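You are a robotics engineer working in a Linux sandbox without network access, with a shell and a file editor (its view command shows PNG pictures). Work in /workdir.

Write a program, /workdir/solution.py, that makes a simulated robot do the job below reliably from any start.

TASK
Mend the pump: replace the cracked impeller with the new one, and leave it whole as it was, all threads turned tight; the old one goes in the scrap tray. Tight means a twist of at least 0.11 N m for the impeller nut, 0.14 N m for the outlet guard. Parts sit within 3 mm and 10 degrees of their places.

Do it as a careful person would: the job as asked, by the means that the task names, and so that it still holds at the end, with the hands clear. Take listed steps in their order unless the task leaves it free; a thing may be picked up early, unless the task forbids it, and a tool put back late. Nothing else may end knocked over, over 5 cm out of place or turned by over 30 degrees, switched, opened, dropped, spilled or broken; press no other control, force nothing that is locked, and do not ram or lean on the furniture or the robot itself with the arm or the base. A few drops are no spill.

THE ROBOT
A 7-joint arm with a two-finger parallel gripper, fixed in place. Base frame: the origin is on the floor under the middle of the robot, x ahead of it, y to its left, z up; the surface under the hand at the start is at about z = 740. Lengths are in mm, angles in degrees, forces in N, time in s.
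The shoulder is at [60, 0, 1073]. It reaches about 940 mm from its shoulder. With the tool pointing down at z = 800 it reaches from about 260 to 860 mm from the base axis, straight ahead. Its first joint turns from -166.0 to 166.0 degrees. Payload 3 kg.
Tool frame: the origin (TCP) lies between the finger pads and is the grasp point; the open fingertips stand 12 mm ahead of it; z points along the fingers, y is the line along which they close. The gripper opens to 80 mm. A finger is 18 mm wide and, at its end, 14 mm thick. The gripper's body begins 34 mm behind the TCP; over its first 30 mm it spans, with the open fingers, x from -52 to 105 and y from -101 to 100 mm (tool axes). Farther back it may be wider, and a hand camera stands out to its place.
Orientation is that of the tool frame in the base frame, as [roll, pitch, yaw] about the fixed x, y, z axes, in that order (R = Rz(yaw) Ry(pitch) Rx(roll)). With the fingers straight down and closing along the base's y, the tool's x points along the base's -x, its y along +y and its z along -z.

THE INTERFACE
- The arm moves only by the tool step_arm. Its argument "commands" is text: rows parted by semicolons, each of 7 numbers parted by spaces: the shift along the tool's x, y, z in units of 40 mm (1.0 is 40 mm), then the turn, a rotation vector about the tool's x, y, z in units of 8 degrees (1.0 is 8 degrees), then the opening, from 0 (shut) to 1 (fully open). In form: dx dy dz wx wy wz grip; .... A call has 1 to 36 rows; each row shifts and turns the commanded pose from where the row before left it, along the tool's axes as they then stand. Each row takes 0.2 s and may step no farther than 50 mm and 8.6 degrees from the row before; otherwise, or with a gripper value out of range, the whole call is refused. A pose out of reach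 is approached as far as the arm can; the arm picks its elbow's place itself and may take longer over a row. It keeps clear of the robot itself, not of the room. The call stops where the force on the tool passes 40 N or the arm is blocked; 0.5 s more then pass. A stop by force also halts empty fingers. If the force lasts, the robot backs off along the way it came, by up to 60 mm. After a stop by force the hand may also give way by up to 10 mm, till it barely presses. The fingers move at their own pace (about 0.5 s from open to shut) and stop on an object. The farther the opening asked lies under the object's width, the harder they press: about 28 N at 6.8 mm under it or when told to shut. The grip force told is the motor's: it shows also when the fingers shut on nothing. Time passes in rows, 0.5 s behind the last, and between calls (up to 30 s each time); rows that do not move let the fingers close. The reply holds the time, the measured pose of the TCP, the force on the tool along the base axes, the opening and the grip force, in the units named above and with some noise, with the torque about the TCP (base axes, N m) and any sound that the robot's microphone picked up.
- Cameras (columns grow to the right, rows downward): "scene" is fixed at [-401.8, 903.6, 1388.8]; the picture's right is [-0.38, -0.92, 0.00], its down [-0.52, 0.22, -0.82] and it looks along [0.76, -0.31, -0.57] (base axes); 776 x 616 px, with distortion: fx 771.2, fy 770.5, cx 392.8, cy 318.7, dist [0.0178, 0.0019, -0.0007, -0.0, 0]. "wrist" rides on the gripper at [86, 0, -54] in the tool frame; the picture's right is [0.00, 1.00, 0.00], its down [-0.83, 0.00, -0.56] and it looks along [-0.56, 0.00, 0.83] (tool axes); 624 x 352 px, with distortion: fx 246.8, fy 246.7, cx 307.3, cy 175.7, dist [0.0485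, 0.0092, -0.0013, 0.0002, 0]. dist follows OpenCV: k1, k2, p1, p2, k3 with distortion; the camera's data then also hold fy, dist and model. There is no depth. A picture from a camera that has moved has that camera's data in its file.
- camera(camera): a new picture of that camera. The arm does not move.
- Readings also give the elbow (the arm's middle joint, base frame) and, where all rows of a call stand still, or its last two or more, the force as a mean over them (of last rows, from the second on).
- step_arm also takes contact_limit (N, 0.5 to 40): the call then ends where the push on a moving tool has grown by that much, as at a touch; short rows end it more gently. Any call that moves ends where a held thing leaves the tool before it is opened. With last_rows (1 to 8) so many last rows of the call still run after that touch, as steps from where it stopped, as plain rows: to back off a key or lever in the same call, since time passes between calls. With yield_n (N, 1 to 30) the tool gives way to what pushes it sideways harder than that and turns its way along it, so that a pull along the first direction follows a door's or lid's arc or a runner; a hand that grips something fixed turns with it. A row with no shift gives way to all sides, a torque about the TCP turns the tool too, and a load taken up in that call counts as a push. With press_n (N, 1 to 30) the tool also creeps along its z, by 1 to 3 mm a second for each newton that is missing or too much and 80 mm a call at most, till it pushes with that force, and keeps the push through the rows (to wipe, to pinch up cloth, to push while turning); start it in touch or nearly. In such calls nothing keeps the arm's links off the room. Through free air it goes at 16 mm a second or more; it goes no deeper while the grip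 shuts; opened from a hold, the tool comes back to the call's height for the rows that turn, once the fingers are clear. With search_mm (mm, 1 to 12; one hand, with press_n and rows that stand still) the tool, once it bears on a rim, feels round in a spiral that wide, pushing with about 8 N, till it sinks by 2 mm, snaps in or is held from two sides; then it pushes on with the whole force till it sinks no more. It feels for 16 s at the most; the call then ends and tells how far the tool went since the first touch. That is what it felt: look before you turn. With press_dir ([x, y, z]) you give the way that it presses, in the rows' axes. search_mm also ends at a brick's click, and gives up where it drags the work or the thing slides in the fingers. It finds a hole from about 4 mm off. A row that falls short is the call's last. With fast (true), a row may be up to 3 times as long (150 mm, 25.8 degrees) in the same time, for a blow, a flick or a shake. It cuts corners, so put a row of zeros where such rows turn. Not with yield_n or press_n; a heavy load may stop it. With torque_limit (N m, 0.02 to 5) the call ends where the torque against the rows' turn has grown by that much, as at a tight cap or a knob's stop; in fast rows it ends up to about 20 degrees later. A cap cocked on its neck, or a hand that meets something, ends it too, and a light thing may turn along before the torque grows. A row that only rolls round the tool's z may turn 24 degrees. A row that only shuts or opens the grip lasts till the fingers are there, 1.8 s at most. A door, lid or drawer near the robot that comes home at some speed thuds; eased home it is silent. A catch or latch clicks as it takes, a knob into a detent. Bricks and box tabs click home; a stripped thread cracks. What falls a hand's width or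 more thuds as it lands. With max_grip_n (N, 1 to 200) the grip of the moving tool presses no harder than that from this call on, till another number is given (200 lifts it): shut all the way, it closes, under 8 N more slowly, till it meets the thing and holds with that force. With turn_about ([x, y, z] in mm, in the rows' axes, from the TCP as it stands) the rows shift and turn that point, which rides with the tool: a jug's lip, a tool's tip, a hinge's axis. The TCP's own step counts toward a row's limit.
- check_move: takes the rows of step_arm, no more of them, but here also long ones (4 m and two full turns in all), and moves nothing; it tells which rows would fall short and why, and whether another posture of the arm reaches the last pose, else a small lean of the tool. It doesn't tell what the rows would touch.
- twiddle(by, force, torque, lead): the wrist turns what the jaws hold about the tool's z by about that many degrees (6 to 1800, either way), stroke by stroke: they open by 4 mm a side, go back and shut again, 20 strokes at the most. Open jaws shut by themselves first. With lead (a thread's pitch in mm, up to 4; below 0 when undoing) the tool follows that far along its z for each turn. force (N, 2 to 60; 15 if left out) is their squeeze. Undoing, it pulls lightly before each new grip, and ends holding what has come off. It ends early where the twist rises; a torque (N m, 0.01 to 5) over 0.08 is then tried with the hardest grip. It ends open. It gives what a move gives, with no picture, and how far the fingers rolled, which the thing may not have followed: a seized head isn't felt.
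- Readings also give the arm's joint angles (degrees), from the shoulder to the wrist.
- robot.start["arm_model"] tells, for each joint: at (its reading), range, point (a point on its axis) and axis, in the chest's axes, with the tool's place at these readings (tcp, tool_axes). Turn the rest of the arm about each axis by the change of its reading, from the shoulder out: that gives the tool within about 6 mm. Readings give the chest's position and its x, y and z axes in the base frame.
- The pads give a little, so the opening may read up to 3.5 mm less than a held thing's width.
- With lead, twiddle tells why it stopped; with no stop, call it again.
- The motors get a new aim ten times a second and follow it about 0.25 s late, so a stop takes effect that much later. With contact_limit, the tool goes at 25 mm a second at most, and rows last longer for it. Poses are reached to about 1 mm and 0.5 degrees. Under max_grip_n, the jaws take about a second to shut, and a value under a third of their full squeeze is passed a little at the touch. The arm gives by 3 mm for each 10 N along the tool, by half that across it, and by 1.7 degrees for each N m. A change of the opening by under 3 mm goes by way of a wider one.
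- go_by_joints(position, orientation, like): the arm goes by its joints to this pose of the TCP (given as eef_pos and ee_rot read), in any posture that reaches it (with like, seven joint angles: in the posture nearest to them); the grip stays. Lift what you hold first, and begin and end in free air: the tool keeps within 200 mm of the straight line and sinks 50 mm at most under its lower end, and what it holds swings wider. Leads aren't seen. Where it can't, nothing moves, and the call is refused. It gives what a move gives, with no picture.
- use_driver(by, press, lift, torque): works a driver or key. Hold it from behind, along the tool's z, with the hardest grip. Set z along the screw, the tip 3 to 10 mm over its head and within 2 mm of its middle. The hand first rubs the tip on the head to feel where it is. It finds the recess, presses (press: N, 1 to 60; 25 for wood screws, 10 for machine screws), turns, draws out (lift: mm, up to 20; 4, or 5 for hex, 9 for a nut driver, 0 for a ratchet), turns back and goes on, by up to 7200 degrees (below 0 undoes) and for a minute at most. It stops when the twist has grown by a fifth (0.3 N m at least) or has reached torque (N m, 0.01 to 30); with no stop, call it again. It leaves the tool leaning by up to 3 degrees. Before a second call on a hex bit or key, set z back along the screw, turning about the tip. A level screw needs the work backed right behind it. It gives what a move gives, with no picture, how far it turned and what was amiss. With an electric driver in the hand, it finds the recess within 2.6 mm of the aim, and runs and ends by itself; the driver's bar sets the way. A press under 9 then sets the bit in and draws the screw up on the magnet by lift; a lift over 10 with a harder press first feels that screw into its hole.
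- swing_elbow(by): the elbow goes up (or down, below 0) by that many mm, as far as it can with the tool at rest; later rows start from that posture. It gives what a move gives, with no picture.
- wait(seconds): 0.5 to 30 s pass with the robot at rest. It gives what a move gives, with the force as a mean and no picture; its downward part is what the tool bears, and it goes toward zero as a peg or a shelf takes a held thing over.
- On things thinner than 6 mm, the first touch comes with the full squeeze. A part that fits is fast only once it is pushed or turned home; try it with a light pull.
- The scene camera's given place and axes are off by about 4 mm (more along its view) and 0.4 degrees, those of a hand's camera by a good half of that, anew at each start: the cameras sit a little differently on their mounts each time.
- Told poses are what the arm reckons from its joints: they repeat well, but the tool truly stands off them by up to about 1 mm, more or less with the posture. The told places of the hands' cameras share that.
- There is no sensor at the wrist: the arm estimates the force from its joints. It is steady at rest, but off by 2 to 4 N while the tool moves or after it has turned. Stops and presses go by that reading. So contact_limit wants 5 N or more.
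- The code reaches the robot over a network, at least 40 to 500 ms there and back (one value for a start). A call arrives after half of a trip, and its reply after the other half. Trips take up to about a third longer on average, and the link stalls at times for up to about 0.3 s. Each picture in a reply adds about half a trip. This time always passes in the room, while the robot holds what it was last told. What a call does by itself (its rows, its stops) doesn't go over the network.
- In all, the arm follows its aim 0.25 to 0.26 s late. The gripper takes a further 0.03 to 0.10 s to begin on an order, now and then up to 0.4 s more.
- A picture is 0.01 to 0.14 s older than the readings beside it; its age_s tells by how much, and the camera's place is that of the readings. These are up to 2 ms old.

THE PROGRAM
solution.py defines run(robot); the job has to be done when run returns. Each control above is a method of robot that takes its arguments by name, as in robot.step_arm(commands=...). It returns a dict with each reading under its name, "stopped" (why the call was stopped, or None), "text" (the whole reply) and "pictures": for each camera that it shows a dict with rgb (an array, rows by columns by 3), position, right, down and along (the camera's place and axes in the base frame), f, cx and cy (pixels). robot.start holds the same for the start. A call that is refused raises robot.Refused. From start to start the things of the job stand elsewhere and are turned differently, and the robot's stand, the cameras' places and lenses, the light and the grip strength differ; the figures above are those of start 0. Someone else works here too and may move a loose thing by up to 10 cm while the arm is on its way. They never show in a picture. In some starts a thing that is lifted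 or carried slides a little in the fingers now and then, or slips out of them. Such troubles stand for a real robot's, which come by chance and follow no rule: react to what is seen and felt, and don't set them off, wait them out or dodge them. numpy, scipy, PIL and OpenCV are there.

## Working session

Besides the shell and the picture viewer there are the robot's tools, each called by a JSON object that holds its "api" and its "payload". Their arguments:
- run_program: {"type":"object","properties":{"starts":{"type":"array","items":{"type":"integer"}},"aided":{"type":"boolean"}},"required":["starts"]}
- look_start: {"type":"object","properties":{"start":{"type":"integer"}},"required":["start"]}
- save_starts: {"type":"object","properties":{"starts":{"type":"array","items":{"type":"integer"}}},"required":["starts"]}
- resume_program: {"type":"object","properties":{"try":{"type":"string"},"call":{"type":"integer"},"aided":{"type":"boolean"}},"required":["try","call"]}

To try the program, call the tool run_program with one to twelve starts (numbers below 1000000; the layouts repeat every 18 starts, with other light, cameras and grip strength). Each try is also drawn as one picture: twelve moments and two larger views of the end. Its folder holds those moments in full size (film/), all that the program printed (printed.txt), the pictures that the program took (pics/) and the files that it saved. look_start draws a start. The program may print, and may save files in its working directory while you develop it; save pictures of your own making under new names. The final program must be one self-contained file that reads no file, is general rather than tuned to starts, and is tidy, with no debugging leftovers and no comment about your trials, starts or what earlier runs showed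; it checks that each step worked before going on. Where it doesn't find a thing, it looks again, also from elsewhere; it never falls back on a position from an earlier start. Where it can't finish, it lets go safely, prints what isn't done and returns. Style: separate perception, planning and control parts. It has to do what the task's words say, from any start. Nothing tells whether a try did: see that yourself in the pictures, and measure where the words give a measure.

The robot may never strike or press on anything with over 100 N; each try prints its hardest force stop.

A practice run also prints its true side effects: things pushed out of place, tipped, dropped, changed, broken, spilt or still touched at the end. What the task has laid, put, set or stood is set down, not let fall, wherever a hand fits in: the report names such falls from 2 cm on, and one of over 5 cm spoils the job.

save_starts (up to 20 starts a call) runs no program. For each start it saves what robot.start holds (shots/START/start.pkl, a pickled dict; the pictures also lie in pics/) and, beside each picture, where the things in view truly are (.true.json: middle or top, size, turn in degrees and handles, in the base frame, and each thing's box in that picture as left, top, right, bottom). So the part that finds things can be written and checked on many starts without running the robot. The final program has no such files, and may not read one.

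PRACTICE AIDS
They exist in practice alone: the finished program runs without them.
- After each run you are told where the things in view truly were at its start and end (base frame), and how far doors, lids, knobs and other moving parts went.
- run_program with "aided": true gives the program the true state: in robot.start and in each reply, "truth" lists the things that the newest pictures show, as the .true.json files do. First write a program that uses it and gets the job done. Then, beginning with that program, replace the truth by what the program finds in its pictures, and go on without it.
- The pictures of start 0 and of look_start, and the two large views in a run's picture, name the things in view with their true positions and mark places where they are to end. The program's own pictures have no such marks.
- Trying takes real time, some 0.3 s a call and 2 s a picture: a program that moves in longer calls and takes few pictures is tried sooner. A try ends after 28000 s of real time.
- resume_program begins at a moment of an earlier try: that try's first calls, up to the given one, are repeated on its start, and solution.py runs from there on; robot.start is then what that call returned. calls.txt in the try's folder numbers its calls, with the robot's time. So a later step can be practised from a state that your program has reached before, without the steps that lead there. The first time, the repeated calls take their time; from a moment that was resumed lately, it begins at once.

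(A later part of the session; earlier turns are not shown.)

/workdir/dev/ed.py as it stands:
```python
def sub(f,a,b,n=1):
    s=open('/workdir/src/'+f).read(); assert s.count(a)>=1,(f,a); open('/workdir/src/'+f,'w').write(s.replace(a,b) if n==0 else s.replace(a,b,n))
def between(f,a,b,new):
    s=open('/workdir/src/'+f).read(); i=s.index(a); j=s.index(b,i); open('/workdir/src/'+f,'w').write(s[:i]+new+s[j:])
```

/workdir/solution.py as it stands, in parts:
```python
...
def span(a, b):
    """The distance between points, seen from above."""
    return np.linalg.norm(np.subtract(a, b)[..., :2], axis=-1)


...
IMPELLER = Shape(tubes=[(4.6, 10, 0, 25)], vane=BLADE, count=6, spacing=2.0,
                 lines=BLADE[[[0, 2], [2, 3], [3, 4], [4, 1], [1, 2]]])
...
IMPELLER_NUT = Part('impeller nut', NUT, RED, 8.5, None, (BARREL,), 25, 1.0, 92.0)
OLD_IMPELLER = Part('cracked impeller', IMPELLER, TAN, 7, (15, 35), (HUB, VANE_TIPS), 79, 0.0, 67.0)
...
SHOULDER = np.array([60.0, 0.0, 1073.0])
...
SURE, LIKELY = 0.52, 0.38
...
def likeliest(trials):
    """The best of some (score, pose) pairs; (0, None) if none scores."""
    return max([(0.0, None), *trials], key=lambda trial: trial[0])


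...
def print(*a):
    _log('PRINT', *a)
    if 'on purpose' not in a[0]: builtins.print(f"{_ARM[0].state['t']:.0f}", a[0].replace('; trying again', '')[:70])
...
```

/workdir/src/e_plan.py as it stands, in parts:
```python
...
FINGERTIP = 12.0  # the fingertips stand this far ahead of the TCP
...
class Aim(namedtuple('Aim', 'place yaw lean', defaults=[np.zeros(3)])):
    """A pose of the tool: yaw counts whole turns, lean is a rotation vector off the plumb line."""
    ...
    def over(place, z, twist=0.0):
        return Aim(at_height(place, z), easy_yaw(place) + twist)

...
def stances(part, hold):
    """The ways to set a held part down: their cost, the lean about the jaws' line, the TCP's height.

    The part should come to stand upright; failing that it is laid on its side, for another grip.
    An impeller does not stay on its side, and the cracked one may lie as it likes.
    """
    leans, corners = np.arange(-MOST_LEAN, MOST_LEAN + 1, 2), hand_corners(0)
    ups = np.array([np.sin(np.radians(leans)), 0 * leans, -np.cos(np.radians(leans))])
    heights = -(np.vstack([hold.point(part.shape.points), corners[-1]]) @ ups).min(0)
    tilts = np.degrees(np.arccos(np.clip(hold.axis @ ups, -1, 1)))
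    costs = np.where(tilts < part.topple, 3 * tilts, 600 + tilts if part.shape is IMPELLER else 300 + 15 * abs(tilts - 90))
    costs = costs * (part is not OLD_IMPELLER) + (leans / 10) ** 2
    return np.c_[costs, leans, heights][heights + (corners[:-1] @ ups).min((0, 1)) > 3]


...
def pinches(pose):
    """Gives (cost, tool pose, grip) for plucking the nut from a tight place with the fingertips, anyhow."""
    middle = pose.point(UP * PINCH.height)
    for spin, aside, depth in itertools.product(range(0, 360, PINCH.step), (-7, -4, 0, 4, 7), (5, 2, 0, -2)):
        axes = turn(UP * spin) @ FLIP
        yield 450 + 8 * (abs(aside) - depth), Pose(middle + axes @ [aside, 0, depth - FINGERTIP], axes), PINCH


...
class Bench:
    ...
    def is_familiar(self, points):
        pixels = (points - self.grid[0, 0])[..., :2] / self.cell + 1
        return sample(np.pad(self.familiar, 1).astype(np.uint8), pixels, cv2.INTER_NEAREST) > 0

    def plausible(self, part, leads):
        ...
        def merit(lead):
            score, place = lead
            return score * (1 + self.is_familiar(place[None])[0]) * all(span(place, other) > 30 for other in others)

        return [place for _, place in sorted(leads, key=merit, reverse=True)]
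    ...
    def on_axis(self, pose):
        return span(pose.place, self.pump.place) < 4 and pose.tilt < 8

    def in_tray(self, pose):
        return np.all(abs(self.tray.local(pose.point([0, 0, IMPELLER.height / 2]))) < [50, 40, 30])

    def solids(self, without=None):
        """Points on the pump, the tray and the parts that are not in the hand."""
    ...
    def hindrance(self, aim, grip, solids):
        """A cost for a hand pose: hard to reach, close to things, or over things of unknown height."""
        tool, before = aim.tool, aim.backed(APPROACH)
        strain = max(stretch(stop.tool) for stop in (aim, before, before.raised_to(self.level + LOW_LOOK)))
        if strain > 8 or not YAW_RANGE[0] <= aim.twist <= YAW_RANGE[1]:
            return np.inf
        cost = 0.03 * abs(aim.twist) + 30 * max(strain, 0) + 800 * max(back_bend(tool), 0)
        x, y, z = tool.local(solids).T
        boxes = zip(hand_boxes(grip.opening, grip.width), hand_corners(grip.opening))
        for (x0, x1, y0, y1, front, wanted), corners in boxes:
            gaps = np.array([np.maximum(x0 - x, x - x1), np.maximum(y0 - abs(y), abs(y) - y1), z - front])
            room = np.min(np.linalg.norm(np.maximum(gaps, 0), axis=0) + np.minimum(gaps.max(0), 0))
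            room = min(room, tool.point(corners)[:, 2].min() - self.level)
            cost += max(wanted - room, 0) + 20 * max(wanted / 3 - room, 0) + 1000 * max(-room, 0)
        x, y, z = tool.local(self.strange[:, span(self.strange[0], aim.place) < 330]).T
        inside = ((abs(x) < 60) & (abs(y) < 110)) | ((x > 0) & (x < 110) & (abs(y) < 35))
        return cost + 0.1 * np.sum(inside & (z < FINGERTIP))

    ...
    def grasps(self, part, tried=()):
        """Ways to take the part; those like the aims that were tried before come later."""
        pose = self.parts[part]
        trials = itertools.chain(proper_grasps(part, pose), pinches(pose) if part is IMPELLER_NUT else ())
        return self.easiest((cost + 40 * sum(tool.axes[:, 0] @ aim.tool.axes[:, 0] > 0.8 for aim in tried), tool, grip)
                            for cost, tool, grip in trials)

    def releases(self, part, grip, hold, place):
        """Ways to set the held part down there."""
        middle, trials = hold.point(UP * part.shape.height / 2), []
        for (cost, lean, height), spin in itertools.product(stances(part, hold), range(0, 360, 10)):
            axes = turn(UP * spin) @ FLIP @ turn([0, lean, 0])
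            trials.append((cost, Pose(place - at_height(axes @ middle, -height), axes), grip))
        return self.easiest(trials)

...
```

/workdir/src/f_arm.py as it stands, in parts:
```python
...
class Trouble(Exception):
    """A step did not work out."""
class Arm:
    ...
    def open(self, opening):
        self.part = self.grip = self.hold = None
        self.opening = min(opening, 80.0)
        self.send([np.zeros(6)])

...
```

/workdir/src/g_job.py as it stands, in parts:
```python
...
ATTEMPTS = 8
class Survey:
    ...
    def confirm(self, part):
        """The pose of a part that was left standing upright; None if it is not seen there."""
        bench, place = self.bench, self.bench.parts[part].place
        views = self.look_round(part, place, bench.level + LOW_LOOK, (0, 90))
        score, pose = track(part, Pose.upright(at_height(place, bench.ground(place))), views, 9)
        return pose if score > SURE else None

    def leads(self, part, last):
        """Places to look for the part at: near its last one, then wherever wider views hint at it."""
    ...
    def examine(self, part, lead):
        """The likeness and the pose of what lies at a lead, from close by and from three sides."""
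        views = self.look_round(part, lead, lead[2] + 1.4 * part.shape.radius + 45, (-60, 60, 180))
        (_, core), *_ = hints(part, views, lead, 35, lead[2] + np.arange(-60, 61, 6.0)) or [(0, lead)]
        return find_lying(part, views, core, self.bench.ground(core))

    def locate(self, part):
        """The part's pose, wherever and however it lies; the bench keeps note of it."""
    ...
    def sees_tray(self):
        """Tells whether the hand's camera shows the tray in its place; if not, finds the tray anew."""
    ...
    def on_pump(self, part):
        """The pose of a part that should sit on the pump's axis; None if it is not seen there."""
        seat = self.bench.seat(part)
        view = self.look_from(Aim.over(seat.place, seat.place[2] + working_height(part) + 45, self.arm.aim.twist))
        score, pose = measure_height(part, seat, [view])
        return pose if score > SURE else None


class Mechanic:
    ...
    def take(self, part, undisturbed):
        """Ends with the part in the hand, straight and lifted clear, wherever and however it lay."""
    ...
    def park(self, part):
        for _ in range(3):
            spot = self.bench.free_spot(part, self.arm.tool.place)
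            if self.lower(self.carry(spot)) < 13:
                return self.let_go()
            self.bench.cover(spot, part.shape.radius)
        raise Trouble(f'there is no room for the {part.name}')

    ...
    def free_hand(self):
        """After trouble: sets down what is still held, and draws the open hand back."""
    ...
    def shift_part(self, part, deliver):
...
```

```bash
cd /workdir; cat src/f_arm.py; cat dev/build.sh dev/wrap.py dev/drop.py dev/lg.sh dev/ed.py
```

```text
# ------------------------------------------------------------------------------------------------
# Control
# ------------------------------------------------------------------------------------------------

class Trouble(Exception):
    """A step did not work out."""


class Arm:
    """The robot's arm, jaws and cameras. The jaws hold `part` by `grip`; `hold` is its pose in them."""

    def __init__(self, robot):
        self.robot, self.state = robot, robot.start
        self.opening, self.mount = 80.0, np.zeros(6)
        self.part = self.grip = self.hold = None
        self.least_width = 0.0

    @property
    def tool(self):
        axes = Rotation.from_euler('xyz', self.state['ee_rot'], degrees=True).as_matrix()
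        return Pose(np.array(self.state['eef_pos'], float), axes)

    @property
    def aim(self):
        return Aim.of(self.tool, easy_yaw(self.tool.place) - self.state['joint angles'][6])

    @property
    def width(self):
        return self.state['width']

    @property
    def held(self):
        return self.tool.carry(self.hold)

    @property
    def sag(self):
        """How far the fingers and their load reach down from the TCP."""
        points = self.held.point(self.part.shape.points) if self.part else np.empty((0, 3))
        return (self.tool.place[2] - points[:, 2]).max(initial=FINGERTIP)

    def commands(self, rows):
        return ';'.join(' '.join(f'{v:.5f}' for v in np.r_[row, self.opening] / [40, 40, 40, 8, 8, 8, 80])
                        for row in rows)

    def send(self, rows, **options):
        """Runs rows of shifts and turns; tells whether a touch that was asked for ended them."""
        for first in range(0, len(rows), 36):
            self.state = self.robot.step_arm(commands=self.commands(rows[first:first + 36]), **options)
            stopped = self.state['stopped']
            if self.part and (self.width < self.least_width or 'left the tool' in (stopped or '')):
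                raise Trouble(f'the {self.part.name} slipped out of the fingers')
            if stopped and not options.keys() & {'contact_limit', 'search_mm'}:
                raise Trouble(f'the arm stopped: {stopped}')
            if stopped:
                return True
        return False

    def reaches(self, route):
        rows = [row for a, b in zip(route, route[1:]) for row in rows_between(a, b, 400, 90)]
        return 'would fall short' not in self.robot.check_move(commands=self.commands(rows))

    def follow(self, route):
        self.send([row for a, b in zip(route, route[1:]) for row in rows_between(a, b, 30)])

    def move(self, aim, step=35):
        if abs(aim.yaw - self.aim.yaw) > 60 and np.linalg.norm(self.aim.lean) < 2:
            self.roll(self.aim.yaw - aim.yaw, step=22)
        self.send(rows_between(self.aim, aim, step))

    def settle(self, aim, step=10):
        """Moves to the aim, and trims until the tool stands right on it."""
        for _ in range(5):
            here = self.aim
            if (np.linalg.norm(here.place - aim.place) < 0.5 and abs(here.yaw - aim.yaw) < 0.7
                    and np.linalg.norm(here.lean - aim.lean) < 0.5):
                return
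            self.move(aim, step)
        if np.linalg.norm(self.aim.place - aim.place) > 2:
            raise Trouble('the hand does not get to its place')

    def descend(self, aim):
        """Comes down to the aim among things, slowly enough to stop at any that is in the way."""
        if self.send(rows_between(self.aim, aim, 20), contact_limit=12):
            raise Trouble("something is in the hand's way")
        self.settle(aim)

    def shift(self, shift, step=15):
        self.send(rows_between(self.aim, self.aim.shifted(shift), step))

    def feel(self, shift, force=6.0):
        """Shifts the tool slowly; tells whether it met something on the way."""
        return self.send(rows_between(self.aim, self.aim.shifted(shift), 1.8), contact_limit=force)

    def rise(self, z):
        if self.tool.place[2] < z - 1:
            self.shift(UP * (z - self.tool.place[2]), 20)

    def roll(self, angle, pitch=0.0, step=8):
        """Turns the tool about its axis, following a thread of this pitch; above 0 screws in."""
        count = int(np.ceil(abs(angle) / step))
        self.send([[0, 0, pitch * angle / 360 / count, 0, 0, angle / count]] * count)

    def open(self, opening):
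        self.part = self.grip = self.hold = None
        self.opening = min(opening, 80.0)
        self.send([np.zeros(6)])

    def shut(self, force=200):
        self.opening = 0.0
        self.send([np.zeros(6)], max_grip_n=force)

    def seize(self, part, pose, grip, force=200):
        """Shuts the jaws on the part that lies at this pose; they draw it to their middle."""
        self.shut(force)
        if not 0.75 * grip.width - 2.5 < self.width < grip.width + 5:
            raise Trouble(f'the jaws missed the {part.name}')
        (x, y, z), axes = self.tool.relative(pose)
        self.part, self.grip, self.hold = part, grip, Pose(np.array([x, np.sign(y) * grip.offset, z]), axes)
        self.least_width = self.width / 2

    def untangle(self):
        """Takes an arm that is stretched out, or whose wrist has flipped over, back to its usual posture."""
        elbow, forearm = self.state['joint angles'][3:5]
        if elbow < 38 or abs(forearm) > 120:
            aim = Aim.over(SHOULDER + 480 * outward(self.tool.place), SHOULDER[2] + 70)
            self.rise(aim.place[2])
            angles = Rotation.from_matrix(aim.tool.axes).as_euler('xyz', degrees=True)
            self.state = self.robot.go_by_joints(position=aim.place.tolist(), orientation=angles.tolist(),
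                                                 like=[bearing(aim.place - SHOULDER), 0, 0, 120, 0, 60, 0])

    def stand_down(self):
        """Sets down whatever is still held, and lifts the open hand clear."""
        if self.part and self.width > self.least_width:
            self.feel(UP * (NOMINAL_BENCH - self.tool.place[2]))
        self.open(80)
        self.rise(NOMINAL_BENCH + LOW_LOOK)

    def look(self):
        return View(self.robot.camera(camera='wrist')['pictures']['wrist'], self.tool, self.width, self.mount)

    def overview(self):
        return View(self.robot.camera(camera='scene')['pictures']['scene'])
#!/bin/bash
# build.sh [dev|final] [extra files inserted before the harness]
cd /workdir; m=$1; shift
if [ "$m" = final ]; then cat src/[a-g]_*.py > solution.py; else cat src/[a-g]_*.py "$@" dev/wrap.py > solution.py; fi
python3 -c "import solution" && wc -l solution.py; rm -rf __pycache__


# ---- development harness (not part of the final file) ----
import pickle, time, traceback, io, contextlib, builtins
np.set_printoptions(suppress=True, linewidth=200, precision=1)
_W = []; _M = []; _LOG = []; _T = {}; _ARM = [None]; _N = [0]; _SAVE = True
def _log(*a): _LOG.append(f"{_ARM[0].state['t']:7.1f} " + ' '.join(str(x) for x in a))
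def print(*a):
    _log('PRINT', *a)
    if 'on purpose' not in a[0]: builtins.print(f"{_ARM[0].state['t']:.0f}", a[0].replace('; trying again', '')[:70])
def _note(r):
    for x in r.get('truth') or []:
        if 'centre' in x: _T[x['name']] = x
def _tr(name):
    x = _T.get(name); return '' if not x else f"TRUE {x['centre'][:2]} {x['foot_top_z']} yaw {x['yaw']} tilt {x['tilt']}"
def _fmt(x):
    if isinstance(x, Pose): return f'<{x.place} tilt {x.tilt:.0f} yaw {x.yaw:.0f}>'
    if isinstance(x, Aim): return f'<{x.place} tw {x.yaw - easy_yaw(x.place):.0f} lean {np.linalg.norm(x.lean):.0f}>'
    if isinstance(x, Part): return x.name
    if isinstance(x, Grip): return f'grip{x.width}'
    if isinstance(x, tuple): return '(' + ' '.join(_fmt(y) for y in x) + ')'
    if isinstance(x, float): return f'{x:.2f}'
    if isinstance(x, (np.ndarray, int, bool, np.bool_, str, type(None))): return str(x)
    return ''
def _spy(owner, name, quiet=False):
    f = owner[name] if isinstance(owner, dict) else getattr(owner, name)
    def g(*a, **k):
        t0 = time.time()
        if quiet: _log('>', name, *[_fmt(x) for x in a[1:]])
        r = f(*a, **k); part = next((x for x in a if isinstance(x, Part)), None); arm = _ARM[0]
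        if not quiet: _log(name, part.name if part else '', _fmt(r), f'#{_N[0]-1} {time.time()-t0:.1f}s', f'w{arm.width} z{arm.tool.place[2]}', _tr(part.name) if part else '')
        return r
    if isinstance(owner, dict): owner[name] = g
    else: setattr(owner, name, g)
class _Robot:
    def __init__(s, r): s.r = r; s.start = r.start; s.Refused = r.Refused; s.n = 0; _note(r.start)
    def __getattr__(s, name):
        def g(**k):
            r = getattr(s.r, name)(**k); _note(r); s.n += 1
            if 'width' in r: _W.append((r['width'], r['wrist_torque'][2]))
            if 'joint angles' in r: _M.append(f"{s.n} {r['t']} {name} {np.round(r['eef_pos'])} {np.round(r['ee_rot'])} J{np.round(r['joint angles'])} E{r['elbow'][2]:.0f} F{r['ft_force']} w{r['width']} {(r['stopped'] or '')[:60]}")
            if name == 'check_move':
                if 'would fall short' in r: _log('SHORT', str(r['would fall short'])[:100])
            elif 'fell short' in r.get('text', '') or 'blocked' in (r.get('stopped') or ''): _log('TEXT', r['text'][:200])
            for q in r:
                if 'sound' in q or 'hear' in q: _log('SOUND', r[q])
            if name == 'camera':
                arm = _ARM[0]; d = dict(r['pictures'][k['camera']])
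                d.update(eef_pos=arm.state['eef_pos'], ee_rot=arm.state['ee_rot'], width=arm.width, truth=r.get('truth'), mount=arm.mount, holding=arm.part and arm.part.name, hold=arm.hold and tuple(arm.hold), call=s.n)
                d['rgb'] = cv2.imencode('.jpg', np.asarray(d['rgb']), [1, 97, cv2.IMWRITE_JPEG_SAMPLING_FACTOR, cv2.IMWRITE_JPEG_SAMPLING_FACTOR_444])[1]
                if _SAVE: pickle.dump(d, open(f'{_N[0]:03d}_v.pkl', 'wb'))
                _N[0] += 1
            return r
        return g
for _n in ('find_pump', 'calibrate', 'find_tray', 'find_lying', 'track_tray', 'measure_height', 'find_held'): _spy(globals(), _n)
for _n in ('free_spot',): _spy(Bench, _n)
for _n in ('feel', 'seize'): _spy(Arm, _n)
for _n in ('gauge_pump', 'locate', 'confirm'): _spy(Survey, _n)
for _n in ('lower', 'stands_fast', 'present', 'choose'): _spy(Mechanic, _n)
_spy(Survey, 'examine', True)
for _n in ('take', 'free_hand', 'let_go', 'close_in'): _spy(Mechanic, _n, True)
_sf = Mechanic.stands_fast
def _sf2(s, part):
    _W.clear(); r = _sf(s, part)
    _log('widths', [w for w, _ in _W], [t for _, t in _W], s.arm.state['finger_force'], _tr(part.name))
    return r
Mechanic.stands_fast = _sf2
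_track = track
def track(part, pose, views, *a):
    r = _track(part, pose, views, *a)
    if traceback.extract_stack()[-2].name == 'steer': _log('track', part.name, _fmt(r), f'#{_N[0]-1}', _tr(part.name))
    return r
_init = Arm.__init__
def _arm_init(s, r): _init(s, r); _ARM[0] = s
Arm.__init__ = _arm_init
_run = run
def run(robot):
    try: _run(_Robot(robot))
    except Exception as e: builtins.print(traceback.format_exc()[-900:] if type(e).__name__ != '_Quit' else 'quit'); _LOG.append(traceback.format_exc())
    open('moves.txt', 'w').write('\n'.join(_M) + '\n')
    open('log.txt', 'w').write('\n'.join(_LOG) + '\n')


# ---- practice only: let parts fall on their way, to exercise the recovery ----
DROPS = {'outlet guard': 1, 'impeller nut': 2, 'cracked impeller': 1, 'new impeller': 2}
ATTEMPTS = 9
STATIC = {'impeller nut': 0.7, 'new impeller': 0.3, 'outlet guard': 0.2, 'cracked impeller': 0.2}
_rng = [None]; _left = {}
_travel = Mechanic.travel
def _drop_travel(self, aim):
    arm = self.arm
    if _rng[0] is None: _rng[0] = np.random.default_rng(int(abs(arm.robot.start['eef_pos'][0]) * 10) + SEED)
    if arm.part and _left.get('n', 0) > 0 and span(aim.place, arm.tool.place) > 60 and arm.hold.tilt > 176 and arm.grip is arm.part.grips[0]:
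        _left['n'] -= 1
        self.lift_clear(); a = arm.aim; goal = aim.raised_to(a.place[2])._replace(yaw=a.yaw, lean=a.lean)
        rows = rows_between(a, goal, 30); k = int(_rng[0].integers(0, len(rows)))
        part, hold = arm.part, arm.hold
        if _rng[0].random() < STATIC.get(part.name, 0):
            if span(goal.place, self.bench.pump.place) < 5: arm.move(goal, 30)
            arm.shift(polar(_rng[0].uniform(0, 4), _rng[0].uniform(0, 360))); rows, k = [np.zeros(6)] * 2, 0; a = goal = arm.aim
        first = arm.commands(rows[:k] or [np.zeros(6)]); arm.opening = 80.0
        arm.state = arm.robot.step_arm(commands=first + ';' + arm.commands(rows[k:k + 2]))
        arm.state = arm.robot.step_arm(commands=arm.commands([np.zeros(6)] * 4)); arm.state['width'] = 0.0
        arm.overview(); _log('DROP', part.name, 'from pump', round(span(a.place + (goal.place - a.place) * min(k + 1, len(rows)) / len(rows), self.bench.pump.place)), _tr(part.name))
        raise Trouble('dropped on purpose')
    return _travel(self, aim)
Mechanic.travel = _drop_travel
_shift_part = Mechanic.shift_part
def _sp(self, part, deliver):
    _left['n'] = DROPS.get(part.name, 0); return _shift_part(self, part, deliver)
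Mechanic.shift_part = _sp
SEED = 2; OFF = False
_present = Mechanic.present
def _off(self, part, twist):
    aim = _present(self, part, twist)
    if part is NEW_IMPELLER and OFF and not _left.get('off'):
        _left['off'] = 1; d = polar(2.2, _rng[0].uniform(0, 360)); aim = aim.shifted(d); self.arm.settle(aim.raised_to(self.arm.tool.place[2]))
    return aim
Mechanic.present = _off
_send = Arm.send
def _send2(self, rows, **o):
    try: return _send(self, rows, **o)
    finally:
        if 'search_mm' in o: _log('SEARCH', self.state['stopped'], self.state['text'][:400].replace('\n', ' | '), self.tool.place)
Arm.send = _send2
STEPS = STEPS[:4]
#!/bin/bash
# lg.sh run from to [regex]
grep -v -E "widths|stands_fast" /workdir/runs/$1/log.txt | awk -v a=$2 -v b=$3 '$1>=a && $1<=b' | grep -E "${4:-DROP|PRINT|find_lying|choose|seize|lower|feel  True|SHORT}" | grep -v "on purpose" | sed -E 's/ [0-9.]+s w/ w/; s/; trying again//; s/ z[0-9.]+//; s/(outlet|impeller|cracked|new) (guard|nut|impeller)/\2/; s/\.0([],])/\1/g; s/ yaw -?[0-9.]+//g' | cut -c1-150
def sub(f,a,b,n=1):
    s=open('/workdir/src/'+f).read(); assert s.count(a)>=1,(f,a); open('/workdir/src/'+f,'w').write(s.replace(a,b) if n==0 else s.replace(a,b,n))
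def between(f,a,b,new):
    s=open('/workdir/src/'+f).read(); i=s.index(a); j=s.index(b,i); open('/workdir/src/'+f,'w').write(s[:i]+new+s[j:])
```

```bash
cd /workdir; cat src/g_job.py
```

```text
STROKE = 280.0
TIGHTENING_GRIP = 26.0  # fingers that slip at this grip have passed the torque asked for, and spare the thread
ATTEMPTS = 8


class Survey:
    """Finds the things of the job, moving the hand's camera to wherever it is needed."""

    def __init__(self, arm):
        self.arm, self.bench, self.first_views = arm, None, []

    def look_from(self, aim):
        arm, aim = self.arm, within_reach(aim)
        arm.rise(aim.place[2])
        if arm.aim.leaning:
            arm.move(arm.aim.plumb)
        arm.move(aim.raised_to(arm.tool.place[2]))
        if arm.tool.place[2] > aim.place[2] + 3:
            arm.descend(aim)
        return arm.look()

    def leave_start(self, goal):
        arm = self.arm
        route = next((route for route in routes(arm.aim, goal) if arm.reaches(route)), [])
        if len(route) > 2:
            arm.follow(route[:-1])
        arm.state = arm.robot.swing_elbow(by=300)

    def spot_pump(self):
        """The guard's rough pose: from the fixed camera's hint, or else from a sweep over the room."""
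        arm, height = self.arm, NOMINAL_BENCH + HIGH_LOOK
        _, hint = likeliest(find_pump(view, NOMINAL_BENCH) for view in (arm.overview(), arm.look()))
        ahead = bearing(arm.tool.place - SHOULDER)
        places = [SHOULDER + polar(520, angle) for angle in sorted(range(-90, 91, 30), key=lambda a: abs(a - ahead))]
        if hint:
            places.insert(0, hint.place - 60 * outward(hint.place))
        self.leave_start(Aim.over(places[0], height))
        for place in places:
            score, guard = find_pump(self.look_from(Aim.over(place, height)), NOMINAL_BENCH)
            if score > SURE:
                return guard
        raise Trouble('the pump is not to be seen')

    def gauge_pump(self, guard):
        """Finds the pump's axis and calibrates the camera on it; a touch on the knob gives its height."""
        arm, top = self.arm, guard.place[2] + GUARD.height
        views = [self.look_from(Aim.over(guard.place, top + 80))]
        views += [self.look_from(Aim.over(guard.place, top + 40, twist)) for twist in (180, 90, 0, -90)]
        guard, _ = calibrate(views, guard, 10)
        top = guard.place[2] + GUARD.height
        arm.shut()
        arm.settle(Aim.over(guard.place, top + FINGERTIP + 12, -90))
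        if not arm.feel(-24 * UP):
            raise Trouble('the outlet guard is not where it was seen')
        foot = arm.tool.place[2] - FINGERTIP - GUARD.height
        arm.rise(top + 40)
        arm.open(80)
        guard, arm.mount = calibrate(views, Pose.upright(at_height(guard.place, foot)), 0)
        views = [view.moved(arm.mount) for view in views]
        if likeness(GUARD, guard, views) < SURE:
            raise Trouble('the pump cannot be measured')
        level = foot - OUTLET_GUARD.seat
        return Pose(at_height(guard.place, level), find_plate(views, at_height(guard.place, level + PLATE_TOP)).axes)

    def panorama(self, pump, twist=0.0):
        """Pictures from over the pump and from both sides of it."""
        middle, height = pump.place - 90 * outward(pump.place), pump.place[2] + HIGH_LOOK
        return [self.look_from(Aim.over(middle + side * pump.axes[:, 0], height, twist)) for side in (-200, 0, 200)]

    def chart(self):
        pump = self.gauge_pump(self.spot_pump())
        level, grid, views = pump.place[2], plan_grid(pump.place, 450, 3), self.first_views
        for twist in (0, 90, -90):
            views += self.panorama(pump, twist)
            tray = find_tray(views, pump.place, 450, level)
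            spare = find_standing(NEW_IMPELLER, views, pump.place, 450, level)
            if min(tray[0], spare[0]) > SURE:
                bare = bare_bench(views + [self.arm.overview()], grid, pump)
                self.bench = Bench(pump, tray[1], spare[1], grid, bare)
                return
        raise Trouble('the scrap tray or the new impeller is not to be seen')

    def look_round(self, part, place, height, twists):
        spot = self.bench.lookout(part, place, height)
        self.arm.rise(self.bench.level + LOW_LOOK)
        return [self.look_from(Aim.over(spot, spot[2], twist)) for twist in twists]

    def confirm(self, part):
        """The pose of a part that was left standing upright; None if it is not seen there."""
        bench, place = self.bench, self.bench.parts[part].place
        views = self.look_round(part, place, bench.level + LOW_LOOK, (0, 90))
        score, pose = track(part, Pose.upright(at_height(place, bench.ground(place))), views, 9)
        return pose if score > SURE else None

    def leads(self, part, last):
        """Places to look for the part at: near its last one, then wherever wider views hint at it."""
        bench, views = self.bench, []
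        heights, earlier = bench.level + np.arange(5, 125, 9.0), () if part.spokes else self.first_views
        for twists, half, most in (((0, 90), 130, 1), ((180, -90), 250, 2)):
            views += self.look_round(part, last, bench.level + LOW_LOOK, twists)
            yield from bench.plausible(part, hints(part, views, last, half, heights, earlier))[:most]
        for twist in (0, 180):
            views = self.panorama(bench.pump, twist) + [self.arm.overview()]
            yield from bench.plausible(part, hints(part, views, bench.pump.place, 450, heights[::2], earlier))[:4]

    def examine(self, part, lead):
        """The likeness and the pose of what lies at a lead, from close by and from three sides."""
        views = self.look_round(part, lead, lead[2] + 1.4 * part.shape.radius + 45, (-60, 60, 180))
        (_, core), *_ = hints(part, views, lead, 35, lead[2] + np.arange(-60, 61, 6.0)) or [(0, lead)]
        return find_lying(part, views, core, self.bench.ground(core))

    def locate(self, part):
        """The part's pose, wherever and however it lies; the bench keeps note of it."""
        last, tried = self.bench.parts[part].place, []
        for lead in self.leads(part, last):
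            if all(span(lead, other) > 15 for other in tried):
                tried.append(lead)
                with contextlib.suppress(Trouble):
                    score, pose = self.examine(part, lead)
                    if score > SURE:
                        self.bench.parts[part] = pose
                        return pose
        raise Trouble(f'the {part.name} is not to be seen')

    def sees_tray(self):
        """Tells whether the hand's camera shows the tray in its place; if not, finds the tray anew."""
        bench = self.bench
        if track_tray(self.arm.look(), bench.tray)[0] > SURE + 0.05:
            return True
        score, tray = find_tray(self.panorama(bench.pump), bench.pump.place, 450, bench.level)
        if score < SURE:
            raise Trouble('the scrap tray is not to be seen')
        bench.tray = tray
        return False

    def on_pump(self, part):
        """The pose of a part that should sit on the pump's axis; None if it is not seen there."""
        seat = self.bench.seat(part)
        view = self.look_from(Aim.over(seat.place, seat.place[2] + working_height(part) + 45, self.arm.aim.twist))
        score, pose = measure_height(part, seat, [view])
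        return pose if score > SURE else None


class Mechanic:
    """The skills that move the parts; each raises Trouble if what it sees or feels is amiss."""

    def __init__(self, arm, survey):
        self.arm, self.survey, self.bench = arm, survey, survey.bench
        self.shaft_yaw, self.tried = None, []

    def way_to(self, aim):
        return self.bench.way(self.arm.aim, aim, self.arm.sag)

    def lift_clear(self):
        self.arm.rise(self.way_to(self.arm.aim)[0].place[2])

    def travel(self, aim):
        """Takes the hand to above the aim, over everything on the bench."""
        first, *stops = self.way_to(aim)
        self.arm.rise(first.place[2])
        for stop in stops:
            self.arm.move(stop, 30)

    def choose(self, choices):
        """The first (aim, grip) that the arm can get to."""
        for aim, grip in itertools.islice(choices, 40):
            if self.arm.reaches([self.arm.aim, *self.way_to(aim), aim]):
                return aim, grip
        raise Trouble('the arm finds no pose for its hand')

    def check_hold(self):
        arm = self.arm
        score, hold = find_held(arm.part, arm.look(), arm.hold)
        arm.hold = hold if score > LIKELY else arm.hold
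        if score <= LIKELY or hold.tilt < 175:
            raise Trouble(f'the {arm.part.name} does not sit well in the fingers')

    def let_go(self):
        arm = self.arm
        self.bench.parts[arm.part] = arm.held
        arm.open(arm.grip.opening)
        arm.shift(-35 * arm.tool.axis)

    def steer(self, part, aim):
        """The aim, set right by a look at the part; None if the part is not seen where it was."""
        pose, view = self.bench.parts[part], self.arm.look()
        score, seen = track(part, pose, [view])
        shift, ray = seen.place - pose.place, unit(pose.place - view.camera.place)
        shift -= aim.leaning * ray * (ray @ shift)
        if score < LIKELY or np.linalg.norm(shift) > 4:
            return None
        self.bench.parts[part] = Pose(pose.place + shift, seen.axes)
        return aim.shifted(shift)

    def close_in(self, part):
        """Brings the open jaws round the part, following it if it is moved meanwhile; gives the grip."""
        arm, bench, unmoved = self.arm, self.bench, False
        for _ in range(6):
            aim, grip = self.choose(bench.grasps(part, self.tried))
            self.tried.append(aim)
            self.travel(aim.backed(APPROACH))
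            arm.open(grip.opening + 10)
            for distance in (APPROACH, 20):
                arm.descend(aim.backed(distance))
                aim = self.steer(part, aim) or unmoved and aim
                if not aim:
                    break
            else:
                arm.open(grip.opening)
                arm.descend(aim.backed(18))
                arm.feel(18 * aim.tool.axis, 7)
                if np.linalg.norm(arm.tool.place - aim.place) < 3.5:
                    return grip
                arm.shift(-25 * aim.tool.axis)
            unmoved = span(bench.parts[part].place, self.survey.locate(part).place) < 4
        raise Trouble(f'the hand cannot get at the {part.name}')

    def unscrew(self, part):
        """Undoes the part stroke by stroke, till a light pull takes it off."""
        arm, pose, grip = self.arm, self.bench.parts[part], part.grips[0]
        aim = Aim.over(self.bench.pump.place, pose.place[2] + working_height(part), YAW_RANGE[0] + 5)
        self.travel(aim.backed(20))
        arm.open(grip.opening)
        arm.settle(aim.backed(20))
        arm.feel(-20 * UP, 7)
        for stroke in range(14):
            rise = UP * min(stroke * STROKE / 360 * part.pitch, THREAD_LENGTH)
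            arm.settle(aim.shifted(rise))
            arm.seize(part, Pose.upright(pose.place + rise), grip)
            arm.roll(-STROKE, part.pitch)
            if not arm.feel(7 * UP, 7):
                return
            arm.open(grip.opening)
        raise Trouble(f'the {part.name} does not come off')

    def take(self, part, undisturbed):
        """Ends with the part in the hand, straight and lifted clear, wherever and however it lay."""
        arm, bench, survey = self.arm, self.bench, self.survey
        for attempt in range(6):
            if bench.on_axis(bench.parts[part]):
                seen = survey.on_pump(part)
            else:
                seen = undisturbed and not attempt and survey.confirm(part)
            pose = bench.parts[part] = seen or survey.locate(part)
            if part is OLD_IMPELLER and self.shaft_yaw is None:
                self.shaft_yaw = pose.yaw
            if part.pitch and bench.on_axis(pose):
                self.unscrew(part)
            else:
                grip = self.close_in(part)
                arm.seize(part, bench.parts[part], grip)
            del bench.parts[part]
            if arm.feel(30 * UP, 15):
                raise Trouble(f'the {part.name} catches on something')
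            self.lift_clear()
            self.tried = []
            if part is OLD_IMPELLER:
                return None
            if arm.grip is part.grips[0] and arm.hold.tilt > 177:
                return self.check_hold()
            self.park(part)
        raise Trouble(f'the {part.name} cannot be stood upright')

    def lower(self, aim):
        """Lowers the held part till it bears on something; gives its height over where it should end."""
        arm = self.arm
        arm.descend(aim.shifted(18 * UP))
        if not arm.feel(-40 * UP):
            raise Trouble(f'nothing bears the {arm.part.name}')
        return arm.tool.place[2] - aim.place[2]

    def carry(self, place):
        """Takes the held part to above that place; gives the hand's aim for setting it down."""
        arm = self.arm
        aim, _ = self.choose(self.bench.releases(arm.part, arm.grip, arm.hold, place))
        self.travel(aim)
        return aim

    def park(self, part):
        for _ in range(3):
            spot = self.bench.free_spot(part, self.arm.tool.place)
            if self.lower(self.carry(spot)) < 13:
                return self.let_go()
            self.bench.cover(spot, part.shape.radius)
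        raise Trouble(f'there is no room for the {part.name}')

    def scrap(self, part):
        bench, survey = self.bench, self.survey
        aim = self.carry(bench.tray.place + UP * TRAY_FLOOR)
        if not survey.sees_tray():
            aim = self.carry(bench.tray.place + UP * TRAY_FLOOR)
        if self.lower(aim) > 13:
            raise Trouble(f'the {part.name} does not go into the tray')
        self.let_go()
        bench.parts[part] = survey.confirm(part) or survey.locate(part)
        survey.sees_tray()
        if not bench.in_tray(bench.parts[part]):
            raise Trouble(f'the {part.name} is not in the tray')

    def present(self, part, twist):
        """Holds the part just over the pump's axis; gives the hand's aim for it when it is seated."""
        arm = self.arm
        self.travel(Aim.over(self.bench.pump.place, 0, twist))
        self.check_hold()
        yaw = arm.aim.yaw + (0 if part.pitch else wrap(self.shaft_yaw - arm.held.yaw, 360 / part.shape.count))
        aim = Aim(np.zeros(3), yaw)
        aim = aim.shifted(self.bench.seat(part).place - aim.tool.point(arm.hold.place))
        arm.settle(aim.raised_to(arm.tool.place[2]))
        return aim

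    def check_seated(self, part):
        pose = self.survey.on_pump(part)
        if pose is None or pose.place[2] > self.bench.seat(part).place[2] + 2:
            raise Trouble(f'the {part.name} is not down on its seat')
        self.bench.parts[part] = pose

    def slide_on(self, part):
        arm = self.arm
        aim = self.present(part, 0)
        arm.feel(UP * (aim.place[2] - 6 - arm.tool.place[2]), 7)
        if arm.tool.place[2] > aim.place[2] + 4:
            arm.send([np.zeros(6)], press_n=9, search_mm=4)
        if arm.tool.place[2] > aim.place[2] + 4:
            raise Trouble(f'the {part.name} does not go onto the shaft')
        self.let_go()
        self.check_seated(part)

    def stands_fast(self, part):
        """Turns on a little, and tells whether the fingers slip round the part instead of turning it."""
        arm = self.arm
        if part.spokes:
            before = spoke_wave(arm.look(), arm.held, 2)[1]
            arm.roll(180 / part.shape.count)
            return abs(np.angle(spoke_wave(arm.look(), arm.held, 2)[1] / before, deg=True)) < 50
        widths = []
        for _ in range(6):
            arm.roll(6)
            widths.append(arm.width)
        return np.ptp(widths) > 0.55

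    def screw_on(self, part):
        arm, grip = self.arm, part.grips[0]
        aim = self.present(part, YAW_RANGE[1] - 5)
        arm.shut(TIGHTENING_GRIP)
        gap = self.lower(aim) - 0.7
        if gap > THREAD_LENGTH + 3:
            raise Trouble(f'the {part.name} does not find its thread')
        arm.shift(-0.7 * UP)
        seat, stalls = self.bench.seat(part), 0
        aim = Aim(seat.place + UP * working_height(part), aim.yaw)
        for _ in range(14):
            arm.roll(STROKE - 36, part.pitch if gap > 0.5 else 0.0)
            stalls = stalls + 1 if self.stands_fast(part) else 0
            if stalls == 2:
                self.let_go()
                return self.check_seated(part)
            gap = max(gap - STROKE / 360 * part.pitch, 0)
            self.bench.parts[part] = Pose.upright(seat.place + UP * gap)
            arm.open(grip.opening)
            arm.settle(aim.shifted(UP * gap))
            arm.seize(part, self.bench.parts[part], grip, TIGHTENING_GRIP)
        raise Trouble(f'the {part.name} does not get tight')

    def free_hand(self):
        """After trouble: sets down what is still held, and draws the open hand back."""
        arm = self.arm
        if arm.part and arm.width > arm.least_width:
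            try:
                if not arm.feel(20 * UP, 10):
                    return self.park(arm.part)
            except Trouble as trouble:
                print(f'{trouble}')
        if arm.part:
            self.bench.parts[arm.part] = arm.held
        arm.open(max(arm.width + 18, arm.grip.opening if arm.part else 0))
        self.lift_clear()
        arm.untangle()

    def shift_part(self, part, deliver):
        for attempt in range(ATTEMPTS):
            try:
                self.take(part, undisturbed=not attempt)
                return deliver(self, part)
            except Trouble as trouble:
                print(f'{trouble}; trying again')
                self.free_hand()
            if part is OLD_IMPELLER and len(self.tried) > 3 and self.bench.in_tray(self.bench.parts[part]):
                return None
        raise Trouble(f'too much trouble with the {part.name}')


STEPS = [('take the outlet guard off', OUTLET_GUARD, Mechanic.park),
         ('take the impeller nut off', IMPELLER_NUT, Mechanic.park),
         ('put the cracked impeller in the scrap tray', OLD_IMPELLER, Mechanic.scrap),
         ('fit the new impeller', NEW_IMPELLER, Mechanic.slide_on),
         ('screw the impeller nut tight', IMPELLER_NUT, Mechanic.screw_on),
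         ('screw the outlet guard tight', OUTLET_GUARD, Mechanic.screw_on)]


def run(robot):
    arm, left = Arm(robot), list(STEPS)
    try:
        survey = Survey(arm)
        survey.chart()
        mechanic = Mechanic(arm, survey)
        while left:
            mechanic.shift_part(*left[0][1:])
            left.pop(0)
        print('The pump is mended.')
    except (Trouble, robot.Refused) as trouble:
        print(f'Stopped: {trouble}. Not done: ' + '; '.join(words for words, _, _ in left) + '.')
    with contextlib.suppress(Trouble, robot.Refused):
        arm.stand_down()
```

```bash
cd /workdir; cp -r src /tmp/src_040; cat > /tmp/e.py <<'EOF'
exec(open('/workdir/dev/ed.py').read())
sub('e_plan.py', "yield 450 + 8 * (abs(aside) - depth)", "yield 900 + 8 * (abs(aside) - depth)")
sub('e_plan.py', """    costs = np.where(tilts < part.topple, 3 * tilts, 600 + tilts if part.shape is IMPELLER else 300 + 15 * abs(tilts - 90))
    costs = costs * (part is not OLD_IMPELLER) + (leans / 10) ** 2
""", """    astray = 600 + tilts if part.shape is IMPELLER else 300 + 15 * abs(tilts - 90)
    costs = np.where(tilts < part.topple, 3 * tilts, astray)
    costs = (np.minimum(costs, 60) if part is OLD_IMPELLER else costs) + (leans / 10) ** 2
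""")
sub('e_plan.py', """            return score * (1 + self.is_familiar(place[None])[0]) * all(span(place, other) > 30 for other in others)
""", """            usual = self.is_familiar(place[None])[0] or span(place, self.pump.place) < 150
            return score * (1 + usual) * all(span(place, other) > 30 for other in others)
""")
sub('e_plan.py', """    def releases(self, part, grip, hold, place):""", """    def is_handy(self, part):
        \"\"\"Tells whether the hand can take the part without touching anything else.\"\"\"
        return any(self.hindrance(aim, grip, self.solids()) < 500
                   for aim, grip in itertools.islice(self.grasps(part), 1))

    def releases(self, part, grip, hold, place):""")
sub('e_plan.py', "return cost + 0.1 * np.sum(inside & (z < FINGERTIP))", "return cost + 0.2 * np.sum(inside & (z < FINGERTIP))")
between('f_arm.py', '        """Takes an arm that is stretched out', '            aim = Aim.over(SHOULDER + 480', '''        """Takes an arm that is stretched out or wound up back to its usual posture."""
        upper_arm, elbow, forearm = self.state['joint angles'][2:5]
        if elbow < 38 or max(abs(upper_arm), abs(forearm)) > 120:
''')
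between('g_job.py', '    def locate(self, part):', '    def sees_tray', '''    def locate(self, part):
        """The part's pose, wherever and however it lies; the bench keeps note of it."""
        last, tried, best = self.bench.parts[part].place, [], (0.0, None)
        for lead in self.leads(part, last):
            if all(span(lead, other) > 15 for other in tried):
                tried.append(lead)
                with contextlib.suppress(Trouble):
                    best = likeliest([best, self.examine(part, lead)])
                if best[0] > SURE:
                    break
        if best[0] <= (LIKELY if part is IMPELLER_NUT else SURE):
            raise Trouble(f'the {part.name} is not to be seen')
        self.bench.parts[part] = best[1]
        return best[1]

    def find(self, part, undisturbed=False):
        """The part's pose, by a short look if it should still be where it was left; the bench keeps note of it."""
        if self.bench.on_axis(self.bench.parts[part]):
            seen = self.on_pump(part)
        else:
            seen = undisturbed and self.confirm(part)
        self.bench.parts[part] = seen or self.locate(part)
        return self.bench.parts[part]

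''')
between('g_job.py', '    def take(self, part, undisturbed):', '            if part is OLD_IMPELLER and self.shaft_yaw is None', '''    def take(self, part):
        """Ends with the part in the hand, straight and lifted clear, however it lay."""
        arm, bench = self.arm, self.bench
        for _ in range(6):
            pose = bench.parts[part]
''')
sub('g_job.py', """            self.park(part)
        raise Trouble(f'the {part.name} cannot be stood upright')""", """            self.park(part)
            self.survey.find(part)
        raise Trouble(f'the {part.name} cannot be stood upright')""")
sub('g_job.py', """        bench.parts[part] = survey.confirm(part) or survey.locate(part)
        survey.sees_tray()
        if not bench.in_tray(bench.parts[part]):""", """        pose = survey.find(part, undisturbed=True)
        survey.sees_tray()
        if not bench.in_tray(pose):""")
between('g_job.py', '    def shift_part(self', '\n\nSTEPS = ', '''    def shift_part(self, part, deliver):
        """Finds, takes and delivers a part. Scrap that has fallen into the tray stays if it is hard to get at."""
        for attempt in range(ATTEMPTS):
            try:
                pose = self.survey.find(part, undisturbed=not attempt)
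                if part is OLD_IMPELLER and self.bench.in_tray(pose):
                    if len(self.tried) > 3 or not self.bench.is_handy(part):
                        return None
                self.take(part)
                return deliver(self, part)
            except Trouble as trouble:
                print(f'{trouble}; trying again')
                self.free_hand()
        raise Trouble(f'too much trouble with the {part.name}')
''')
EOF
python3 /tmp/e.py; dev/build.sh final; awk 'length>120{print FILENAME": "FNR": "length}' src/*.py; python3 -m pyflakes solution.py 2>&1 | head; grep -h -o "side effects.*" runs/040_start*/*.txt | head; ls runs/040_start15 | grep -v pkl
```

```text
1504 solution.py
python3.13: No module named pyflakes
calls.txt
film
film.png
log.txt
moves.txt
pics
printed.txt
solution.py
```

```bash
cd /workdir; dev/build.sh dev dev/drop.py
```

```text
1630 solution.py
```

{"api": "run_program", "payload": {"starts": [6,14,15,16,11,13], "aided": true}}

```text
start 6: the program ran to its end; ended at 1718 s after 1054 calls; force stops 1, the hardest at 41 N; side effects: none; picture: runs/041_start6/film.png
truly, at the start (base frame, mm): new impeller middle [610.0, 364.0, 752.0], turned 107.0 degrees; impeller nut middle [396.0, 537.0, 839.0], turned -45.0 degrees; outlet guard middle [396.0, 537.0, 840.0], turned -45.0 degrees; cracked impeller middle [396.0, 537.0, 819.0], turned -45.0 degrees; scrap tray top [222.0, 676.0, 744.0], turned -21.0 degrees; blue plug middle [599.0, 166.0, 747.0], turned 17.0 degrees; green plug middle [632.0, 198.0, 747.0], turned 17.0 degrees; red plug middle [664.0, 231.0, 747.0], turned 17.0 degrees
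truly, at the end (base frame, mm): new impeller middle [396.0, 537.0, 819.0], turned -165.0 degrees; impeller nut middle [585.0, 492.0, 747.0], turned 36.0 degrees; outlet guard middle [448.0, 355.0, 770.0], turned 149.0 degrees; cracked impeller middle [221.0, 676.0, 756.0], turned -30.0 degrees; scrap tray top [222.0, 676.0, 744.0], turned -21.0 degrees; scrap tray middle [222.0, 676.0, 755.0], turned -21.0 degrees; pump unit leaflet middle [554.0, 801.0, 873.0], turned -32.0 degrees
825 the new impeller is not to be seen
1090 the new impeller is not to be seen
1424 the new impeller is not to be seen
1508 the arm stopped: stopped in row 1: the force on the tool passed its li
1715 The pump is mended.

start 14: the program ran to its end; ended at 2438 s after 1438 calls; force stops 0; side effects: none; picture: runs/041_start14/film.png
truly, at the start (base frame, mm): new impeller middle [482.0, 618.0, 752.0], turned -52.0 degrees; impeller nut middle [361.0, 714.0, 839.0], turned -45.0 degrees; outlet guard middle [361.0, 714.0, 840.0], turned -45.0 degrees; cracked impeller middle [361.0, 714.0, 819.0], turned -45.0 degrees; scrap tray top [176.0, 789.0, 744.0], turned -53.0 degrees
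truly, at the end (base frame, mm): new impeller middle [482.0, 618.0, 752.0], turned -52.0 degrees; impeller nut middle [69.0, 153.0, 57.0], turned 51.0 degrees; outlet guard middle [512.0, 466.0, 770.0], turned 51.0 degrees; cracked impeller middle [361.0, 714.0, 819.0], turned -45.0 degrees; scrap tray top [176.0, 789.0, 744.0], turned -53.0 degrees; red plug middle [629.0, 407.0, 747.0], turned 17.0 degrees; green plug middle [596.0, 375.0, 747.0], turned 17.0 degrees; yellow plug middle [661.0, 440.0, 747.0], turned 17.0 degrees; blue plug middle [564.0, 342.0, 747.0], turned 17.0 degrees
606 the impeller nut slipped out of the fingers
769 the impeller nut is not to be seen
952 something is in the hand's way
1133 something is in the hand's way
1454 the impeller nut is not to be seen
1775 the impeller nut is not to be seen
2110 the impeller nut is not to be seen
2431 the impeller nut is not to be seen
2435 Stopped: too much trouble with the impeller nut. Not done: take the im

start 15: the program ran to its end; ended at 4084 s after 2760 calls; force stops 0; side effects: none; picture: runs/041_start15/film.png
truly, at the start (base frame, mm): new impeller middle [414.0, 451.0, 752.0], turned -179.0 degrees; impeller nut middle [290.0, 643.0, 839.0], turned -45.0 degrees; outlet guard middle [290.0, 643.0, 840.0], turned -45.0 degrees; cracked impeller middle [290.0, 643.0, 819.0], turned -45.0 degrees; scrap tray top [80.0, 801.0, 744.0], turned -18.0 degrees; blue plug middle [493.0, 272.0, 747.0], turned 17.0 degrees; green plug middle [526.0, 304.0, 747.0], turned 17.0 degrees
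truly, at the end (base frame, mm): new impeller middle [412.0, 441.0, 752.0], turned -175.0 degrees; impeller nut middle [290.0, 643.0, 839.0], turned -45.0 degrees; outlet guard middle [484.0, 545.0, 790.0], turned -140.0 degrees; cracked impeller middle [290.0, 643.0, 819.0], turned -45.0 degrees; scrap tray top [80.0, 801.0, 744.0], turned -18.0 degrees; pump unit leaflet middle [540.0, 751.0, 873.0], turned -43.0 degrees; yellow plug middle [591.0, 369.0, 747.0], turned 17.0 degrees; red plug middle [558.0, 337.0, 747.0], turned 17.0 degrees; green plug middle [526.0, 304.0, 747.0], turned 17.0 degrees; blue plug middle [493.0, 272.0, 747.0], turned 17.0 degrees
504 the outlet guard slipped out of the fingers
1015 the outlet guard cannot be stood upright
1539 the outlet guard cannot be stood upright
2198 the outlet guard cannot be stood upright
2816 the outlet guard cannot be stood upright
2982 the outlet guard slipped out of the fingers
3512 the outlet guard cannot be stood upright
4077 the outlet guard cannot be stood upright
4082 Stopped: too much trouble with the outlet guard. Not done: take the ou

start 16: the program ran to its end; ended at 953 s after 640 calls; force stops 0; side effects: none; picture: runs/041_start16/film.png
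truly, at the start (base frame, mm): new impeller middle [560.0, 344.0, 752.0], turned -140.0 degrees; impeller nut middle [325.0, 537.0, 839.0], turned -45.0 degrees; outlet guard middle [325.0, 537.0, 840.0], turned -45.0 degrees; cracked impeller middle [325.0, 537.0, 819.0], turned -45.0 degrees; scrap tray top [132.0, 725.0, 744.0], turned -17.0 degrees; blue plug middle [529.0, 166.0, 747.0], turned 17.0 degrees; green plug middle [561.0, 198.0, 747.0], turned 17.0 degrees
truly, at the end (base frame, mm): new impeller middle [325.0, 538.0, 819.0], turned -165.0 degrees; impeller nut middle [125.0, 574.0, 747.0], turned -114.0 degrees; outlet guard middle [394.0, 333.0, 770.0], turned 110.0 degrees; cracked impeller middle [134.0, 730.0, 756.0], turned -102.0 degrees; scrap tray top [132.0, 725.0, 744.0], turned -17.0 degrees; pump unit leaflet middle [536.0, 642.0, 873.0], turned -47.0 degrees; scrap tray middle [132.0, 725.0, 755.0], turned -17.0 degrees
120 the outlet guard slipped out of the fingers
950 The pump is mended.

start 11: the program ran to its end; ended at 4173 s after 2676 calls; force stops 1, the hardest at 40 N; side effects: test red lead a was pushed out of place; test red lead a was dropped, not set down; picture: runs/041_start11/film.png
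truly, at the start (base frame, mm): new impeller middle [498.0, 230.0, 752.0], turned -19.0 degrees; impeller nut middle [325.0, 467.0, 839.0], turned -45.0 degrees; outlet guard middle [325.0, 467.0, 840.0], turned -45.0 degrees; cracked impeller middle [325.0, 467.0, 819.0], turned -45.0 degrees; scrap tray top [103.0, 574.0, 744.0], turned -59.0 degrees; pump unit leaflet middle [495.0, 621.0, 873.0], turned -35.0 degrees; green plug middle [561.0, 127.0, 747.0], turned 17.0 degrees; blue plug middle [529.0, 95.0, 747.0], turned 17.0 degrees; red plug middle [594.0, 160.0, 747.0], turned 17.0 degrees; yellow plug middle [626.0, 192.0, 747.0], turned 17.0 degrees
truly, at the end (base frame, mm): new impeller middle [498.0, 230.0, 752.0], turned -19.0 degrees; impeller nut middle [109.0, -156.0, 57.0], turned 64.0 degrees; outlet guard middle [542.0, 361.0, 770.0], turned 50.0 degrees; cracked impeller middle [325.0, 467.0, 819.0], turned -45.0 degrees; scrap tray top [103.0, 574.0, 744.0], turned -59.0 degrees; red plug middle [362.0, 293.0, 747.0], turned -14.0 degrees; blue plug middle [529.0, 95.0, 747.0], turned 17.0 degrees; green plug middle [561.0, 127.0, 747.0], turned 17.0 degrees; pump unit leaflet middle [498.0, 634.0, 873.0], turned -32.0 degrees; scrap tray middle [103.0, 574.0, 755.0], turned -59.0 degrees
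1160 the jaws missed the impeller nut
1361 the jaws missed the impeller nut
1763 the impeller nut slipped out of the fingers
2077 the jaws missed the impeller nut
2834 the impeller nut is not to be seen
3353 the jaws missed the impeller nut
3777 the jaws missed the impeller nut
4167 the arm stopped: stopped in row 1: the force on the tool passed its li
4170 Stopped: too much trouble with the impeller nut. Not done: take the im

start 13: the program ran to its end; ended at 2556 s after 1458 calls; force stops 0; side effects: none; picture: runs/041_start13/film.png
truly, at the start (base frame, mm): new impeller middle [456.0, 390.0, 752.0], turned 41.0 degrees; impeller nut middle [325.0, 537.0, 839.0], turned -45.0 degrees; outlet guard middle [325.0, 537.0, 840.0], turned -45.0 degrees; cracked impeller middle [325.0, 537.0, 819.0], turned -45.0 degrees; scrap tray top [150.0, 652.0, 744.0], turned -51.0 degrees; scrap tray middle [150.0, 652.0, 755.0], turned -51.0 degrees
truly, at the end (base frame, mm): new impeller middle [233.0, 698.0, 766.0], turned -112.0 degrees; impeller nut middle [469.0, 265.0, 747.0], turned 88.0 degrees; cracked impeller middle [147.0, 648.0, 756.0], turned -129.0 degrees; scrap tray top [144.0, 657.0, 744.0], turned -49.0 degrees; red plug middle [594.0, 231.0, 747.0], turned 17.0 degrees; yellow plug middle [626.0, 263.0, 747.0], turned 17.0 degrees; green plug middle [561.0, 198.0, 747.0], turned 17.0 degrees; blue plug middle [529.0, 166.0, 747.0], turned 17.0 degrees
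842 something is in the hand's way
903 the new impeller slipped out of the fingers
1164 the new impeller is not to be seen
1454 the new impeller is not to be seen
1711 the new impeller is not to be seen
1969 the new impeller is not to be seen
2244 the new impeller is not to be seen
2543 the new impeller is not to be seen
2555 Stopped: too much trouble with the new impeller. Not done: fit the new
```

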